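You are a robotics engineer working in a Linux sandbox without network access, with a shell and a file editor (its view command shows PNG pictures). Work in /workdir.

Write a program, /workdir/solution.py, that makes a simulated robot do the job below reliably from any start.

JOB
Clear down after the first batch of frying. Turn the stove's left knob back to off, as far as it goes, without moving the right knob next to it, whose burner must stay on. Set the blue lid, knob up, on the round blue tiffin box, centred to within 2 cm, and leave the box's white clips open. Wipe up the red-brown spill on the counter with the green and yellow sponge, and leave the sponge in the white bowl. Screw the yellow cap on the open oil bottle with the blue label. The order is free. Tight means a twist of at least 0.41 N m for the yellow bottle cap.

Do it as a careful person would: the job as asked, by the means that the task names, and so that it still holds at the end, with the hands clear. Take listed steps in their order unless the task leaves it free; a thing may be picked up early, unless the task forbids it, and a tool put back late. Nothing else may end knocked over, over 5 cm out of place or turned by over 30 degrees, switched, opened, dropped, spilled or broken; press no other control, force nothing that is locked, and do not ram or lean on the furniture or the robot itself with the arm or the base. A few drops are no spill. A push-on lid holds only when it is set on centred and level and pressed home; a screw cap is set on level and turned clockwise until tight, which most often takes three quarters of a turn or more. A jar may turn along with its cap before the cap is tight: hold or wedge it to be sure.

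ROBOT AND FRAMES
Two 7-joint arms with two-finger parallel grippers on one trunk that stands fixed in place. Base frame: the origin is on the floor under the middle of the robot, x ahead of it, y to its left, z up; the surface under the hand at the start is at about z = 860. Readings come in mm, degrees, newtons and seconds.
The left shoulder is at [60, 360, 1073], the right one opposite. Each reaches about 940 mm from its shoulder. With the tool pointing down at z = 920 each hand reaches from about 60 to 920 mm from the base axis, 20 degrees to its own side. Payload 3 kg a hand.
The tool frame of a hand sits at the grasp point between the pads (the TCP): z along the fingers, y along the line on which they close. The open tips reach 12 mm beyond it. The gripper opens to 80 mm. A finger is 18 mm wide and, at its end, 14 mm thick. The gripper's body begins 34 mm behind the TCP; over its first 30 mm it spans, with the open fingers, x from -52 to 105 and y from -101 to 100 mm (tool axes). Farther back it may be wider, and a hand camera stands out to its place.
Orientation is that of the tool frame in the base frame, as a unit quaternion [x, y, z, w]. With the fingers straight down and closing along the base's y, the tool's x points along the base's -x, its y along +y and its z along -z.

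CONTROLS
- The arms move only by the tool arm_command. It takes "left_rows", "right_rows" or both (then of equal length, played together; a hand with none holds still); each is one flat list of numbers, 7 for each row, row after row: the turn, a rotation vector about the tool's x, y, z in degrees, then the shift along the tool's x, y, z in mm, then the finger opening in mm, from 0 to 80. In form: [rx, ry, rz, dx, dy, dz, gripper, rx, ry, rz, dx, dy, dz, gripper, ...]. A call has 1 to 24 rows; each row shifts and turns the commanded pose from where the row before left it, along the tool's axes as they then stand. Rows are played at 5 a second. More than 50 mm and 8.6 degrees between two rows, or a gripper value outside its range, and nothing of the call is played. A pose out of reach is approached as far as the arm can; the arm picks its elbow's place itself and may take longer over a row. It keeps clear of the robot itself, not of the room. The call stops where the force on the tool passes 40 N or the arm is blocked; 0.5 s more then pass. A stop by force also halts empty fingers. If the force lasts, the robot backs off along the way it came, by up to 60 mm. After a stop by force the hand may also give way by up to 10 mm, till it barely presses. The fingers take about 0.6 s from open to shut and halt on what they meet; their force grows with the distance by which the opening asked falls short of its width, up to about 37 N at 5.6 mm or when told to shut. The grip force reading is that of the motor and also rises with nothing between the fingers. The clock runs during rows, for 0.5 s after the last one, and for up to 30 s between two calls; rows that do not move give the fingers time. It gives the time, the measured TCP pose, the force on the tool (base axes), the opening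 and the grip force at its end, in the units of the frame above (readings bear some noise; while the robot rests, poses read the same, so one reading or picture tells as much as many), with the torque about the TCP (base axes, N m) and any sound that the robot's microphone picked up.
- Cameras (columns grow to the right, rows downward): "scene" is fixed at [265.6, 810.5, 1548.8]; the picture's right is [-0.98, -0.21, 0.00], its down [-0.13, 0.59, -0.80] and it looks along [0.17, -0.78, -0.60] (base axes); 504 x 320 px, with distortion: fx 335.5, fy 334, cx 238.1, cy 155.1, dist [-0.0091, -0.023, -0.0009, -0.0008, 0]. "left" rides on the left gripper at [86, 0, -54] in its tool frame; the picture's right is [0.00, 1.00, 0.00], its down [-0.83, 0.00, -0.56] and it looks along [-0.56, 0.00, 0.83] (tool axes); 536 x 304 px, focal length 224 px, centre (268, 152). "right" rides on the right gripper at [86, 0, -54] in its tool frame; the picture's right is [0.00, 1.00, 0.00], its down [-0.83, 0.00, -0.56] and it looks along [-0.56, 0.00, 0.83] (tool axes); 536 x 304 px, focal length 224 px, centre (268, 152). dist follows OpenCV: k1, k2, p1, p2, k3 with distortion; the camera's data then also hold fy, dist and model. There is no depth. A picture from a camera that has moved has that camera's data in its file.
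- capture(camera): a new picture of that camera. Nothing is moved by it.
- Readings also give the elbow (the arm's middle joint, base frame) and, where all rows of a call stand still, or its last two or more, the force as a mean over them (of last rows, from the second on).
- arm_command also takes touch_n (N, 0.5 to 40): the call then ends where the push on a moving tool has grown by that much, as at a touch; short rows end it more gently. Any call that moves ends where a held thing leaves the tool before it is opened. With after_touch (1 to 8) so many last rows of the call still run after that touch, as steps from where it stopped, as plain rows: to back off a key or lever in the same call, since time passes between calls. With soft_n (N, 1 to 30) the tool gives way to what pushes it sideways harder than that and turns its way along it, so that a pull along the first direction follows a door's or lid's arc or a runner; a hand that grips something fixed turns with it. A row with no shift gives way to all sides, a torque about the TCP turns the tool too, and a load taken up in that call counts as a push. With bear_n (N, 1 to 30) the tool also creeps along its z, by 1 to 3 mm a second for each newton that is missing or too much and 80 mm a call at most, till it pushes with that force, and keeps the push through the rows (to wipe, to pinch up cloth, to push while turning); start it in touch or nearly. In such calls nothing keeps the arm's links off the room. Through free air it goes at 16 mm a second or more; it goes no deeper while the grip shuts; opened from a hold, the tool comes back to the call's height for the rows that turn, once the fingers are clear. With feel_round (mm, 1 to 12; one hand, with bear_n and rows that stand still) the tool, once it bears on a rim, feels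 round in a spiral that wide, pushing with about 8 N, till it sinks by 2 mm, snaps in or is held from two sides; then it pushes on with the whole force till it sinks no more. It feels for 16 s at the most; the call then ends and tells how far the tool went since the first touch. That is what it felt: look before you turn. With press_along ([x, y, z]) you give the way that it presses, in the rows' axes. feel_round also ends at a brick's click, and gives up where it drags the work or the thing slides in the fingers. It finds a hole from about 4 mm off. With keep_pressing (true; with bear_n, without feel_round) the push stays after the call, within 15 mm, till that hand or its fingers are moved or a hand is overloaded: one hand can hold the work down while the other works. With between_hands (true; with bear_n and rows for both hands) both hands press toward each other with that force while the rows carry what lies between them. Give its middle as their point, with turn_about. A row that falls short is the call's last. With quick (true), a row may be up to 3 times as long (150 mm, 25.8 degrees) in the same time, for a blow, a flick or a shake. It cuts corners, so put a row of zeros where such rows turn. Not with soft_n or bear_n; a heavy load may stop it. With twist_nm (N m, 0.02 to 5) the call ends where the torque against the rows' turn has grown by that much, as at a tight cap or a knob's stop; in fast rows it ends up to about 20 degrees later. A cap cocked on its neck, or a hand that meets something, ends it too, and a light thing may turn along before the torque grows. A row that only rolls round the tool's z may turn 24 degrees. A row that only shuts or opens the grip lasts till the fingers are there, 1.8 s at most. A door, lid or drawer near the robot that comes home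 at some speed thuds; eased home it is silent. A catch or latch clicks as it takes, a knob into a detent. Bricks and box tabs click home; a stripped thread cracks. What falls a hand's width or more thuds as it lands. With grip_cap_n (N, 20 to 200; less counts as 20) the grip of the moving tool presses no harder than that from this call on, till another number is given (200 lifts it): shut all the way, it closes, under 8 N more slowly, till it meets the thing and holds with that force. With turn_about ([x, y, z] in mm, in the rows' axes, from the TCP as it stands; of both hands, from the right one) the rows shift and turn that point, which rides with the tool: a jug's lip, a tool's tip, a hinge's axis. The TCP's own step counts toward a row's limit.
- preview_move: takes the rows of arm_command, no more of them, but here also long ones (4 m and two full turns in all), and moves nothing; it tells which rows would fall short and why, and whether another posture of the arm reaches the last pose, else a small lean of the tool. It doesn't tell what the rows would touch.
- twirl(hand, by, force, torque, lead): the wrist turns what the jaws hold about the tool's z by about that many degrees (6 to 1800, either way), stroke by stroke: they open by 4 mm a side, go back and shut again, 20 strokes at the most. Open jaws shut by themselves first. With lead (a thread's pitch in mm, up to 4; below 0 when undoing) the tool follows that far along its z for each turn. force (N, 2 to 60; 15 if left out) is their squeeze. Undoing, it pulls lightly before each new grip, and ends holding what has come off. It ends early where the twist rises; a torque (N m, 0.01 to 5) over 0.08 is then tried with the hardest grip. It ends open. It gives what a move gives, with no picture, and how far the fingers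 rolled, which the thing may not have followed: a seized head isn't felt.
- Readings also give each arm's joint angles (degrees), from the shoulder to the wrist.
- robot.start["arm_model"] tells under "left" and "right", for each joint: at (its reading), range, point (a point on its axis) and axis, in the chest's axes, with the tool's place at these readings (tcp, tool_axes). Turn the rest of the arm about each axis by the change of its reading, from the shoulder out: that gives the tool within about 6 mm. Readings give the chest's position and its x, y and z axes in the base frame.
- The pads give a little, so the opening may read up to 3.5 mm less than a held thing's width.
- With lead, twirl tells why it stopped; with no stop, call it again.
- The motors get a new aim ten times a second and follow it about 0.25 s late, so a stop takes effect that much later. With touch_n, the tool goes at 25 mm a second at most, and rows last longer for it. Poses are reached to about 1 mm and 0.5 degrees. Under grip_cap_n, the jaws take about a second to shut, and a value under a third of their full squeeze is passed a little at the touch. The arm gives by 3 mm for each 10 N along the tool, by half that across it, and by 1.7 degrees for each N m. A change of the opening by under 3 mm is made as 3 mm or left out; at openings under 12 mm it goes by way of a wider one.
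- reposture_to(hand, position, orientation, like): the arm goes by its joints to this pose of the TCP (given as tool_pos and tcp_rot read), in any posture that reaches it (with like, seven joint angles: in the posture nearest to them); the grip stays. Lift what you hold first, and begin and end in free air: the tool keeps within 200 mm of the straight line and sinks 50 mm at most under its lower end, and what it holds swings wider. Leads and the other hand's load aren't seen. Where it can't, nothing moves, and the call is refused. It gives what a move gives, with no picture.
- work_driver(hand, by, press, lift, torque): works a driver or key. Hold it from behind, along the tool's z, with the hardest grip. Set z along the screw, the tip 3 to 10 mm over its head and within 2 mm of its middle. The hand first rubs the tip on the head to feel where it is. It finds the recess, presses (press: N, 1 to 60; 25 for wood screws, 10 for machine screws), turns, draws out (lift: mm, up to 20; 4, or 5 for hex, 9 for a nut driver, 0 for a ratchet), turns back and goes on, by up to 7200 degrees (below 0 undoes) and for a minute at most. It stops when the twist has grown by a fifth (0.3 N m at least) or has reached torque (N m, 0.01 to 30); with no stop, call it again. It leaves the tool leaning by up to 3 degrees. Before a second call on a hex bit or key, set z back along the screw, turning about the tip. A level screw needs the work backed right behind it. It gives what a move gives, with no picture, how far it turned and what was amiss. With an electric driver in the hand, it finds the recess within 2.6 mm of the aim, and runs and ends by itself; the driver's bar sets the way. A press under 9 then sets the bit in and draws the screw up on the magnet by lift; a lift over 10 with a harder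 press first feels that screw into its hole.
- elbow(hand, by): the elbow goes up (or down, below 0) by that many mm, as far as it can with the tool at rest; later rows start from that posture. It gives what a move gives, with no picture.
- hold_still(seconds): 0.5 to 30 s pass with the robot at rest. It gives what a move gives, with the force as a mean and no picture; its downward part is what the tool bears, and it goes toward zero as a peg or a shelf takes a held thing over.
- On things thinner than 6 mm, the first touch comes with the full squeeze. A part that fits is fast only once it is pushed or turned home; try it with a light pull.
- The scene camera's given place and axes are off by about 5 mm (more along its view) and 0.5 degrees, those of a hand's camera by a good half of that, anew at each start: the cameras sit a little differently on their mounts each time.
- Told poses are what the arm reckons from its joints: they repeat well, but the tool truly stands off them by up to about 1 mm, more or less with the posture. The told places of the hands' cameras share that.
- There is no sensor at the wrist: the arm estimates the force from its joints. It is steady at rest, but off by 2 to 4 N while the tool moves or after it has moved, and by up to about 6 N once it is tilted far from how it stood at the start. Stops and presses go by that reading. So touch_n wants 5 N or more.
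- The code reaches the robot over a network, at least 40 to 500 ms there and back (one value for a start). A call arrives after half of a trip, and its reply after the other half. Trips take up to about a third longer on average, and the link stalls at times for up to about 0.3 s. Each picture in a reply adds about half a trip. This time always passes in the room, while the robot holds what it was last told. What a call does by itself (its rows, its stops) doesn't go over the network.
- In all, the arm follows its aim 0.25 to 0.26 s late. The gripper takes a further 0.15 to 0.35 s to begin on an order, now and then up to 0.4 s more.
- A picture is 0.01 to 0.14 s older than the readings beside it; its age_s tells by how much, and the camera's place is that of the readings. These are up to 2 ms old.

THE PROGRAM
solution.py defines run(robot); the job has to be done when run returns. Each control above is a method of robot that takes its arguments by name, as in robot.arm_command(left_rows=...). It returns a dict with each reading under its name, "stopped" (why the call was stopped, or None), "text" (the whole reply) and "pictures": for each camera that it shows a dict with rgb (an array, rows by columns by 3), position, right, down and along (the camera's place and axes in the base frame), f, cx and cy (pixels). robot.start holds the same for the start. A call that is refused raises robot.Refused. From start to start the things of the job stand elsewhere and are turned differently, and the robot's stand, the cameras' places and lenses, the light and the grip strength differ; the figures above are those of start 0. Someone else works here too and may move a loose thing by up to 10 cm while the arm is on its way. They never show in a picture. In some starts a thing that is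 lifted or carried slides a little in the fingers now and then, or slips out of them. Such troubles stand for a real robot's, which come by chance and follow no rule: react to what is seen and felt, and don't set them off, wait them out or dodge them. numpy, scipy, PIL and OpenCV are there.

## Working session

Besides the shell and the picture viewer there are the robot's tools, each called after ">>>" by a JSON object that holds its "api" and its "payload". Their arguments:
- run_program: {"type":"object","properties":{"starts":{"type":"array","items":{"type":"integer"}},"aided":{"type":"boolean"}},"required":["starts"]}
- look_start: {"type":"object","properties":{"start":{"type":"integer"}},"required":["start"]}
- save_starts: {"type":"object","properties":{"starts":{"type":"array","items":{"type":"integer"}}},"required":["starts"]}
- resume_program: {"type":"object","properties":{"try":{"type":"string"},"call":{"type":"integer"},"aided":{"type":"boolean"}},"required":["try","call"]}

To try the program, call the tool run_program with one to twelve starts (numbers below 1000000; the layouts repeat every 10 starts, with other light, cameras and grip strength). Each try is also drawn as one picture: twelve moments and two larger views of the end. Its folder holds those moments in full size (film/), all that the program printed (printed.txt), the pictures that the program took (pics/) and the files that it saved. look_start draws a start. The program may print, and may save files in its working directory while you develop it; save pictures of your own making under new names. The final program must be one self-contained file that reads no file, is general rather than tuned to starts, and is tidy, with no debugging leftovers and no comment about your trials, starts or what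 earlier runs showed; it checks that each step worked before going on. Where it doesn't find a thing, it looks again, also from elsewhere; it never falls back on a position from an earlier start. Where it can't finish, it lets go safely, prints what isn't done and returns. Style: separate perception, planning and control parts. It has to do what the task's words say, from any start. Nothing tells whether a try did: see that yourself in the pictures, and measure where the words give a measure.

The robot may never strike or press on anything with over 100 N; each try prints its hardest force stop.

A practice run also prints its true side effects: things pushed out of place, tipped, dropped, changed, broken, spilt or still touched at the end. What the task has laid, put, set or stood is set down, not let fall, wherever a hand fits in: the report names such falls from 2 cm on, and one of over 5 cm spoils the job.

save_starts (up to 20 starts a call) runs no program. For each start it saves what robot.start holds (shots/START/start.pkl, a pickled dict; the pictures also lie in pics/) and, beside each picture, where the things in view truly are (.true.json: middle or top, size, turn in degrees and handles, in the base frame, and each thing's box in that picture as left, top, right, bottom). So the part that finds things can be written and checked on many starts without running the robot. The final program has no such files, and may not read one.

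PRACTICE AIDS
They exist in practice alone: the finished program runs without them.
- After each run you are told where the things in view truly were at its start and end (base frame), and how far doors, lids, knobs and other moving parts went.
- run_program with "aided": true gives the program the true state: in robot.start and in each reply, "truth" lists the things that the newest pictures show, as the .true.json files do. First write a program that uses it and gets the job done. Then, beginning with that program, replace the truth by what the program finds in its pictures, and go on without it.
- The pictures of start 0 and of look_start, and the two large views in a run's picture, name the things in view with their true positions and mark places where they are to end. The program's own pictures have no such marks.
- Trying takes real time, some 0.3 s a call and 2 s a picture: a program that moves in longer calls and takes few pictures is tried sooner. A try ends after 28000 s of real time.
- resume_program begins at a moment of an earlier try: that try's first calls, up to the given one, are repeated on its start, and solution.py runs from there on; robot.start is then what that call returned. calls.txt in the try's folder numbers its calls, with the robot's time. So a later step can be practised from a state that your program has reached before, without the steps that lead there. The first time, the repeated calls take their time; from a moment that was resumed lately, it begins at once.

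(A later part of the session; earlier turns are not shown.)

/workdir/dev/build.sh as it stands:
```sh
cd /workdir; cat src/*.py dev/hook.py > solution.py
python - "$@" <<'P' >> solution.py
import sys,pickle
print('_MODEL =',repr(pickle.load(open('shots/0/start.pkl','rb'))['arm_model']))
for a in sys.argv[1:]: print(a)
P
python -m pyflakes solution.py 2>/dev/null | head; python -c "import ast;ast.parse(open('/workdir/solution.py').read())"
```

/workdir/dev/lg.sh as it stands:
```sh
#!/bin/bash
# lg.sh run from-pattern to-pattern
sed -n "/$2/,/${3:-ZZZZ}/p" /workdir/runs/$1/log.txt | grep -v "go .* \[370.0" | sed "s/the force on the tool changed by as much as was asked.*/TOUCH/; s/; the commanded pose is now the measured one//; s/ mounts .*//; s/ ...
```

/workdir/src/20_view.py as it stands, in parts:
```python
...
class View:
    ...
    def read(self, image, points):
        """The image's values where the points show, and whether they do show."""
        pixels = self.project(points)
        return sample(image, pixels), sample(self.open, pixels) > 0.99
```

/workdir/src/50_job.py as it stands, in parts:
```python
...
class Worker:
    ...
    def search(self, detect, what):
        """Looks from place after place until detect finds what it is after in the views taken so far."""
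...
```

>>> {"api": "resume_program", "payload": {"try": "runs/033_start208", "call": 52, "aided": true}}

```text
start 208: the program ran to its end; ended at 101 s after 3 calls; force stops 0; side effects: sponge was laid on the spill, not wiped over it; picture: runs/036_start208/film.png
truly, at the start (base frame, mm): left stove knob middle [934.0, 105.0, 906.0], turned to 90.0 degrees (shut 0.0, open 170.0); tiffin lid middle [401.0, 318.0, 879.0], turned 81.0 degrees; blue tiffin box middle [658.0, 301.0, 903.0], turned -18.0 degrees; sponge middle [306.0, 165.0, 876.0]; mixing bowl top [416.0, -320.0, 868.0], turned 95.0 degrees; blue oil bottle middle [400.0, -71.0, 961.0], turned -170.0 degrees; right stove knob middle [934.0, 15.0, 906.0], turned to 90.0 degrees (shut 0.0, open 170.0); front tiffin clip middle [584.0, 234.0, 906.0], turned to 100.0 degrees (shut 0.0, open 100.0); back tiffin clip middle [624.0, 394.0, 906.0], turned to 100.0 degrees (shut 0.0, open 100.0); kadai pan middle [674.0, -140.0, 908.0], turned -90.0 degrees; mustard cup middle [602.0, -301.0, 885.0], turned -90.0 degrees; salt jar lid middle [879.0, -156.0, 967.0], turned -90.0 degrees; spice spoon middle [687.0, -381.0, 907.0], turned -110.0 degrees; side tiffin clip middle [755.0, 277.0, 906.0], turned to 100.0 degrees (shut 0.0, open 100.0); coriander cup middle [663.0, -311.0, 885.0], turned -90.0 degrees; chilli cup middle [624.0, -359.0, 885.0], turned -90.0 degrees
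truly, at the end (base frame, mm): left stove knob middle [934.0, 105.0, 906.0], turned to -0.0 degrees (shut 0.0, open 170.0); tiffin lid middle [401.0, 318.0, 879.0], turned 81.0 degrees; blue tiffin box middle [658.0, 301.0, 903.0], turned -18.0 degrees; sponge middle [306.0, 165.0, 876.0]; mixing bowl top [416.0, -320.0, 868.0], turned 95.0 degrees; blue oil bottle middle [400.0, -71.0, 961.0], turned -170.0 degrees; right stove knob middle [934.0, 15.0, 906.0], turned to 90.0 degrees (shut 0.0, open 170.0); side tiffin clip middle [755.0, 277.0, 906.0], turned to 100.0 degrees (shut 0.0, open 100.0); left pan support middle [1078.0, 265.0, 952.0], turned -90.0 degrees; blue work mat middle [734.0, -83.0, 861.0], turned -90.0 degrees; white salt jar middle [879.0, -156.0, 917.0], turned -90.0 degrees; salt jar lid middle [879.0, -156.0, 967.0], turned -90.0 degrees; front tiffin clip middle [584.0, 234.0, 906.0], turned to 100.0 degrees (shut 0.0, open 100.0); black tawa pan middle [1054.0, -101.0, 993.0], turned 75.0 degrees; lime middle [925.0, 470.0, 883.0], turned -30.0 degrees; right pan support middle [1065.0, -160.0, 952.0], turned -90.0 degrees
truly, parts that move: left stove knob turns from 0 (shut) to 170 (open) degrees: 90 at the start, -0 to 90 on the way, -0 at the end; right stove knob turns from 0 (shut) to 170 (open) degrees: 90 at the start, 90 to 90 on the way, 90 at the end; front tiffin clip turns from 0 (shut) to 100 (open) degrees: 100 at the start, 100 to 100 on the way, 100 at the end; back tiffin clip turns from 0 (shut) to 100 (open) degrees: 100 at the start, 100 to 100 on the way, 100 at the end; side tiffin clip turns from 0 (shut) to 100 (open) degrees: 100 at the start, 100 to 100 on the way, 100 at the end
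x -0.0 [906.7 135.8 910.6] [-2.8, 2.6, 2.9]
y -0.0 [889.7 131.4 920.7] [1.0, 2.4, 0.3]
```

```bash
cd /workdir && W=200 dev/lg.sh 033_start204 "= set the lid" "ZZZ" | grep -v "shot\|note" | head -70; grep -l "slipped" runs/*/printed.txt | xargs grep -H slipped | cut -c1-130
```

```text
===== set the lid on the box after call 167
168 t333 repos r n0  [370,-310.3,1289.9] gap 59.8 0.0 F [2,0,-2] q [7,-32,0,116,1,108,8] 
169 t335 l n7  [427.1,-114.7,972.4] gap 79.7 0.0 F [-1,-6,0] q [57,12,-12,138,145,61,18] 
170 t337 l n4  [427.8,-114.5,1125.8] gap 79.7 0.0 F [-2,-3,-0] q [57,-6,-9,134,136,41,31] 
171 t341 repos l n0  [369.7,310.8,1290.3] gap 79.7 0.2 F [-1,-1,-2] q [8,-32,0,116,1,108,8] 
   go left merit 28 [566.4,134.9,1125.2] yaw 0 tilt 10 [22,4,0,102,3,81,21]
174 t344 repos l n0  [567,134.8,1125] gap 79.7 0.0 F [-2,-0,-2] q [18,5,4,102,3,82,21] 
   go left merit 23 [351,284.1,892.9] yaw 0 tilt 10 [12,-37,0,144,2,83,12]
176 t350 repos l n0  [364.4,284.2,1125.5] gap 79.7 0.1 F [-0,-2,-2] q [12,-38,0,144,2,83,11] 
178 t352 l n7  [363.9,284.3,972.4] gap 59.7 0.1 F [-2,0,0] q [12,-28,0,160,3,57,10] 
180 t353 l n2  [355.2,284.4,924.5] gap 59.7 0.0 F [0,-1,-1] q [12,-22,1,165,3,47,10] 
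182 t354 l n1  [355.4,284.5,924.8] gap 59.7 0.0 F [0,-1,-1] q [12,-23,1,165,3,47,10] 
183 t357 l n9 {'touch_n': 10} [349.5,283.9,892.6] gap 59.7 0.1 F [-1,0,-2] q [12,-18,1,167,4,40,10] 
184 t358 l n1 {'grip_cap_n': 200} [349.2,284.7,892.7] gap 28.5 36.6 F [-0,-0,-1] q [12,-18,1,167,4,40,10] 
185 t360 l n4  [357.3,284.8,937.1] gap 28.5 37.0 F [0,-1,-3] q [12,-24,1,164,3,50,10] 
   go left merit 28 [569.1,131.4,973.7] yaw -0 tilt 10 [21,6,1,106,3,76,21]
186 t361 l n18  [357,284.9,1008.1] gap 0.0 27.4 F [-3,-1,0] q [11,-33,1,159,3,64,11] stopped in row 4 (left hand): the held thing left the tool
TROUBLE the lid slipped out of the left hand
187 t362 r n1 {'grip_cap_n': 200.0} [369.7,-310,1290.3] gap 79.8 0.1 F [2,-0,-1] q [7,-32,0,116,1,108,8] 
188 t364 l n1 {'grip_cap_n': 200.0} [357,284.8,1008] gap 60.1 0.0 F [-3,-1,1] q [11,-33,1,159,3,64,11] 
189 t365 l n3  [356.4,285.4,1125.1] gap 60.1 0.1 F [-0,-0,-4] q [11,-39,1,145,2,84,11] 
190 t367 repos l n0  [369.9,309.9,1290.4] gap 60.1 0.1 F [0,-2,-2] q [7,-32,0,116,2,108,8] 
===== set the lid on the box after call 190
   go left merit 28 [566.9,134.7,1125.2] yaw 0 tilt 10 [22,5,0,102,3,81,21]
193 t370 repos l n0  [566.9,134.2,1124.8] gap 60.1 0.0 F [-2,-2,-3] q [18,5,4,102,3,81,22] 
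   go left merit 23 [358.2,285.3,892.9] yaw 0 tilt 10 [12,-36,0,143,2,83,11]
195 t377 repos l n0  [371.7,285.2,1125.2] gap 60.1 0.1 F [-1,-1,-2] q [11,-36,0,143,2,83,11] 
197 t379 l n7  [372.4,284.4,971.5] gap 60.1 0.1 F [-2,-1,-2] q [11,-26,0,159,3,56,10] 
199 t381 l n2  [363.4,284.8,924.1] gap 60.1 0.1 F [-2,0,-3] q [12,-21,1,163,3,47,10] 
201 t382 l n1  [363.4,284.9,924.4] gap 60.1 0.1 F [-2,1,-3] q [12,-21,1,163,3,47,10] 
202 t384 l n9 {'touch_n': 10} [357.5,285,892.9] gap 60.1 0.0 F [-1,-2,-3] q [12,-16,1,165,4,40,10] 
203 t386 l n1 {'grip_cap_n': 200} [357.5,285,892.8] gap 28.5 36.9 F [-1,-2,-3] q [12,-16,1,165,4,40,10] 
204 t388 l n4  [365.2,284.9,937.5] gap 28.5 37.3 F [-2,-0,-3] q [11,-23,1,162,3,50,10] 
   go left merit 28 [569.7,131.9,973.8] yaw 0 tilt 10 [21,6,1,106,4,76,21]
205 t389 l n18  [413.4,248.5,1016.8] gap 0.0 28.2 F [-1,-1,-2] q [12,-21,3,147,4,63,13] stopped in row 7 (left hand): the held thing left the tool
TROUBLE the lid slipped out of the left hand
206 t390 r n1 {'grip_cap_n': 200.0} [369.7,-309.9,1290.3] gap 79.8 0.0 F [0,1,-1] q [7,-32,0,116,1,108,8] 
207 t391 l n1 {'grip_cap_n': 200.0} [413.2,248.5,1017] gap 60.5 0.0 F [-2,-1,-2] q [12,-21,3,147,4,63,13] 
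208 t393 l n3  [413.1,249,1125.6] gap 60.5 0.1 F [-2,-1,-3] q [12,-27,3,136,4,80,14] 
209 t394 repos l n0  [369.9,309.8,1290.4] gap 60.5 0.1 F [-2,0,-2] q [8,-33,0,116,1,108,8] 
===== set the lid on the box after call 209
   go left merit 28 [566.8,134.9,1125.2] yaw 0 tilt 10 [22,5,0,102,3,81,21]
212 t398 repos l n0  [566.5,134.6,1125.7] gap 60.5 0.1 F [-2,-2,-3] q [20,5,2,102,3,81,21] 
   go left merit 23 [373,333.6,892.9] yaw 30 tilt 10 [0,-36,0,143,5,81,29]
214 t404 repos l n0  [384.9,340.7,1125.3] gap 60.5 0.0 F [-2,-2,-2] q [0,-36,0,143,5,81,29] 
216 t406 l n7  [385.3,340.6,971.3] gap 60.5 0.1 F [-1,-2,-1] q [0,-26,0,159,6,55,26] 
218 t408 l n2  [377.2,336.9,924.6] gap 60.5 0.1 F [-1,-2,-2] q [1,-20,1,163,7,46,26] 
220 t409 l n1  [377.3,336.9,924.7] gap 60.5 0.0 F [-1,-2,-2] q [1,-20,1,163,7,46,26] 
221 t410 l n1  [376.8,335.2,924.1] gap 60.5 0.2 F [-1,-2,-3] q [1,-21,1,163,7,45,26] 
222 t412 l n9 {'touch_n': 10} [371.8,332,892.2] gap 60.5 0.0 F [-2,-2,-2] q [2,-16,1,165,9,38,26] 
223 t413 l n1 {'grip_cap_n': 200} [371.9,332,892.3] gap 28.6 36.5 F [-2,-3,-1] q [2,-16,1,165,9,38,26] 
224 t415 l n4  [377.7,336.7,936.7] gap 28.6 37.0 F [-2,-1,-4] q [1,-23,1,163,7,48,26] 
   go left merit 28 [569.1,131.4,973.3] yaw 30 tilt 10 [20,4,1,109,7,72,48]
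225 t419 l n19  [568.5,130.7,1083.5] gap 28.6 37.3 F [-1,-2,-2] q [9,4,13,110,6,71,49] 
   check_load True [-5.5,0,31.7] -> [-3.8,-0,29.3] 
228 t422 l n7  [570.2,130.9,984.2] gap 28.6 37.4 F [-3,-3,-4] q [9,10,13,117,6,58,49] 
229 t422 l n1  [570.1,132.6,984.9] gap 28.6 37.2 F [-4,-2,-2] q [9,10,13,117,6,58,48] 
230 t425 l n16 {'touch_n': 6.0} [570.8,132.3,973.5] gap 28.6 36.9 F [-2,-3,-3] q [9,11,13,117,6,57,48] stopped in row 11 (left hand): TOUCH
231 t427 l n1 {'grip_cap_n': 200.0} [570.8,132.2,973.5] gap 59.5 0.0 F [-2,-3,-3] q [9,11,13,117,5,57,48] 
232 t428 l n4  [579.7,137.5,1032.8] gap 59.5 0.0 F [-3,-2,-3] q [8,8,12,112,6,65,48] 
233 t429 l n2  [579.6,137.3,1082.4] gap 59.5 0.0 F [-3,-3,-3] q [8,6,12,108,6,72,49] 
235 t431 r n1 {'grip_cap_n': 200.0} [369.7,-310,1290.2] gap 79.8 0.1 F [2,1,1] q [7,-32,0,116,1,108,8] 
236 t432 l n1 {'grip_cap_n': 200.0} [579.5,137.3,1082.3] gap 79.6 0.0 F [-3,-3,-3] q [8,6,12,107,6,72,49] 
237 t433 l n2  [579.3,137.4,1125] gap 79.6 0.1 F [1,-1,-1] q [8,5,12,103,6,78,49] 
238 t435 repos l n0  [369.4,309.8,1290.7] gap 79.6 0.1 F [-2,0,-1] q [8,-32,0,116,1,108,8] 
runs/018_start1/printed.txt:Trying to set the lid on the box: the lid slipped out of the left hand.
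runs/021_start1/printed.txt:Trying to set the lid on the box: the lid slipped out of the left hand.
runs/023_start4/printed.txt:Trying to set the lid on the box: the lid slipped out of the left hand.
runs/032_start4/printed.txt:Trying to set the lid on the box: the lid slipped out of the left hand.
runs/033_start204/printed.txt:Trying to set the lid on the box: the lid slipped out of the left hand.
runs/033_start204/printed.txt:Trying to set the lid on the box: the lid slipped out of the left hand.
```

```bash
cd /workdir && python - <<'P'
import glob,re
for f in sorted(glob.glob('runs/*/log.txt')):
    t=open(f).read()
    if '===== set the lid' not in t: continue
    t=t[t.index('===== set the lid'):].split('\n')
    out=[]
    for i,l in enumerate(t):
        if "'grip_cap_n': 200}" in l:
            go=[x for x in t[:i] if x.startswith('   go')][-1]
            m=re.search(r'\[(.*?)\] yaw (\S+) tilt (\S+)',go)
            sl=any('slipped' in x for x in t[i:i+6])
            g=re.search(r'gap (\S+) (\S+)',l)
            out.append(f"[{m.group(1)}] y{m.group(2)} t{m.group(3)} {g.group(1)}/{g.group(2)} {'SLIP' if sl else ''}")
    print(f[5:-8],' | '.join(out))
P
```

```text
017_start3 [387.9, 390.2, 893.6] y-80 t0 28.5/32.1 
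018_start0 [327.8, 307.3, 894.4] y0 t20 28.3/37.0  | [393.6, 295.8, 893.1] y0 t0 28.3/36.5 
018_start1 [321.4, 210.5, 893.8] y0 t10 28.3/32.2  | [354.6, 211.6, 893.0] y0 t0 0.0/17.3  | [336.3, 288.5, 894.4] y0 t20 28.3/33.4  | [350.6, 211.0, 893.0] y0 t0 28.3/32.0 SLIP
018_start12 [455.4, 273.7, 893.8] y0 t0 0.0/29.3  | [512.7, 234.1, 893.8] y0 t0 28.3/37.3 
018_start6 [315.0, 290.5, 895.6] y-40 t20 28.3/39.3  | [350.2, 129.3, 894.3] y0 t0 28.3/38.6 
019_start1 [321.3, 210.8, 893.1] y0 t10 28.1/33.0 
019_start2 [455.9, 272.4, 892.0] y0 t0 28.3/35.9 
019_start4 [350.8, 285.5, 892.8] y0 t10 28.5/36.6 
019_start6 [315.4, 291.3, 894.1] y0 t20 28.3/39.0 
021_start1 [321.8, 210.3, 893.1] y0 t10 28.5/33.1 SLIP | [573.9, 241.3, 973.3] y0 t0 28.5/32.9 
021_start14 [349.5, 285.1, 893.5] y0 t10 28.6/29.2 
021_start2 [456.6, 272.5, 891.8] y0 t0 28.4/36.2 
021_start5 [310.8, 357.3, 894.0] y0 t20 28.4/40.3 
021_start7 [385.6, 272.6, 892.3] y0 t0 28.8/29.4 
023_start4 [344.5, 348.6, 893.1] y-40 t20 28.5/36.9 SLIP | [353.2, 342.4, 892.4] y-30 t10 28.5/36.2 
023_start5 [333.4, 274.0, 892.7] y-20 t10 28.4/40.7 
023_start6 [315.6, 291.0, 893.5] y0 t20 28.3/38.9 
023_start7 [386.0, 272.3, 892.5] y0 t0 28.8/30.4 
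023_start8 [402.3, 316.7, 893.3] y0 t0 28.5/40.0 
023_start9 [441.2, 277.7, 892.4] y40 t0 28.5/28.5 
024_start100 [326.9, 307.5, 894.0] y0 t20 28.4/43.0 
024_start101 [321.8, 210.9, 893.5] y0 t10 28.5/34.5 
024_start102 [454.9, 272.7, 892.1] y0 t0 28.2/43.9 
024_start103 [387.7, 388.8, 892.5] y0 t0 28.5/40.5 
024_start104 [349.3, 283.4, 893.7] y0 t10 28.3/43.1 
024_start105 [310.2, 356.7, 893.1] y0 t20 28.6/43.4 
024_start106 [316.9, 290.5, 892.7] y0 t20 28.5/37.1 
024_start107 [386.0, 273.6, 891.7] y0 t0 28.7/28.0 
024_start109 [440.4, 278.8, 891.6] y40 t0 28.6/42.3 
024_start8 [402.2, 317.1, 892.3] y0 t0 28.5/39.7 
027_start100 [326.4, 307.9, 893.6] y0 t20 28.4/43.2 
027_start110 [327.2, 307.5, 894.1] y0 t20 28.3/30.7 
027_start114 [350.0, 284.3, 893.4] y0 t10 28.4/40.9 
027_start116 [317.0, 291.4, 893.6] y0 t20 28.5/35.7 
027_start126 [315.3, 290.7, 893.7] y0 t20 28.5/32.1 
027_start4 [350.7, 285.4, 892.5] y0 t10 28.5/36.5 
032_start114 [350.3, 284.4, 893.6] y0 t10 28.4/41.3 
032_start116 [316.8, 291.0, 893.1] y-30 t20 28.5/36.0 
032_start124 [350.5, 284.4, 893.4] y0 t10 28.4/35.7 
032_start136 [315.3, 290.8, 894.4] y-30 t20 28.2/44.6 
032_start4 [350.8, 285.5, 892.9] y0 t10 28.5/37.2 SLIP | [397.2, 356.4, 892.2] y-40 t0 28.5/37.2 
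033_start200 [325.8, 307.5, 893.5] y0 t20 28.3/40.6 
033_start201 [321.8, 210.2, 892.9] y0 t10 28.1/41.8 
033_start202 [426.6, 229.0, 892.3] y0 t0 28.3/35.7 
033_start203 [387.4, 389.5, 892.0] y0 t0 28.5/43.6 
033_start204 [351.0, 284.1, 892.9] y0 t10 28.5/36.6 SLIP | [358.2, 285.3, 892.9] y0 t10 28.5/36.9 SLIP | [373.0, 333.6, 892.9] y30 t10 28.6/36.5 
033_start205 [312.0, 354.6, 894.2] y0 t20 28.3/42.0 
033_start206 [315.9, 290.6, 893.3] y-30 t20 28.4/39.8 
033_start207 [354.9, 181.0, 892.1] y0 t0 28.6/37.7 
033_start208 [401.6, 318.7, 892.0] y0 t0 28.6/34.0 
033_start209 [441.7, 277.5, 892.5] y40 t0 28.5/45.1 
033_start210 [326.6, 307.3, 893.4] y0 t20 28.7/30.0 
033_start211 [321.0, 210.7, 892.5] y0 t10 28.5/31.6 
```

```bash
cd /workdir && bash dev/build.sh
```

```text
(no output)
```

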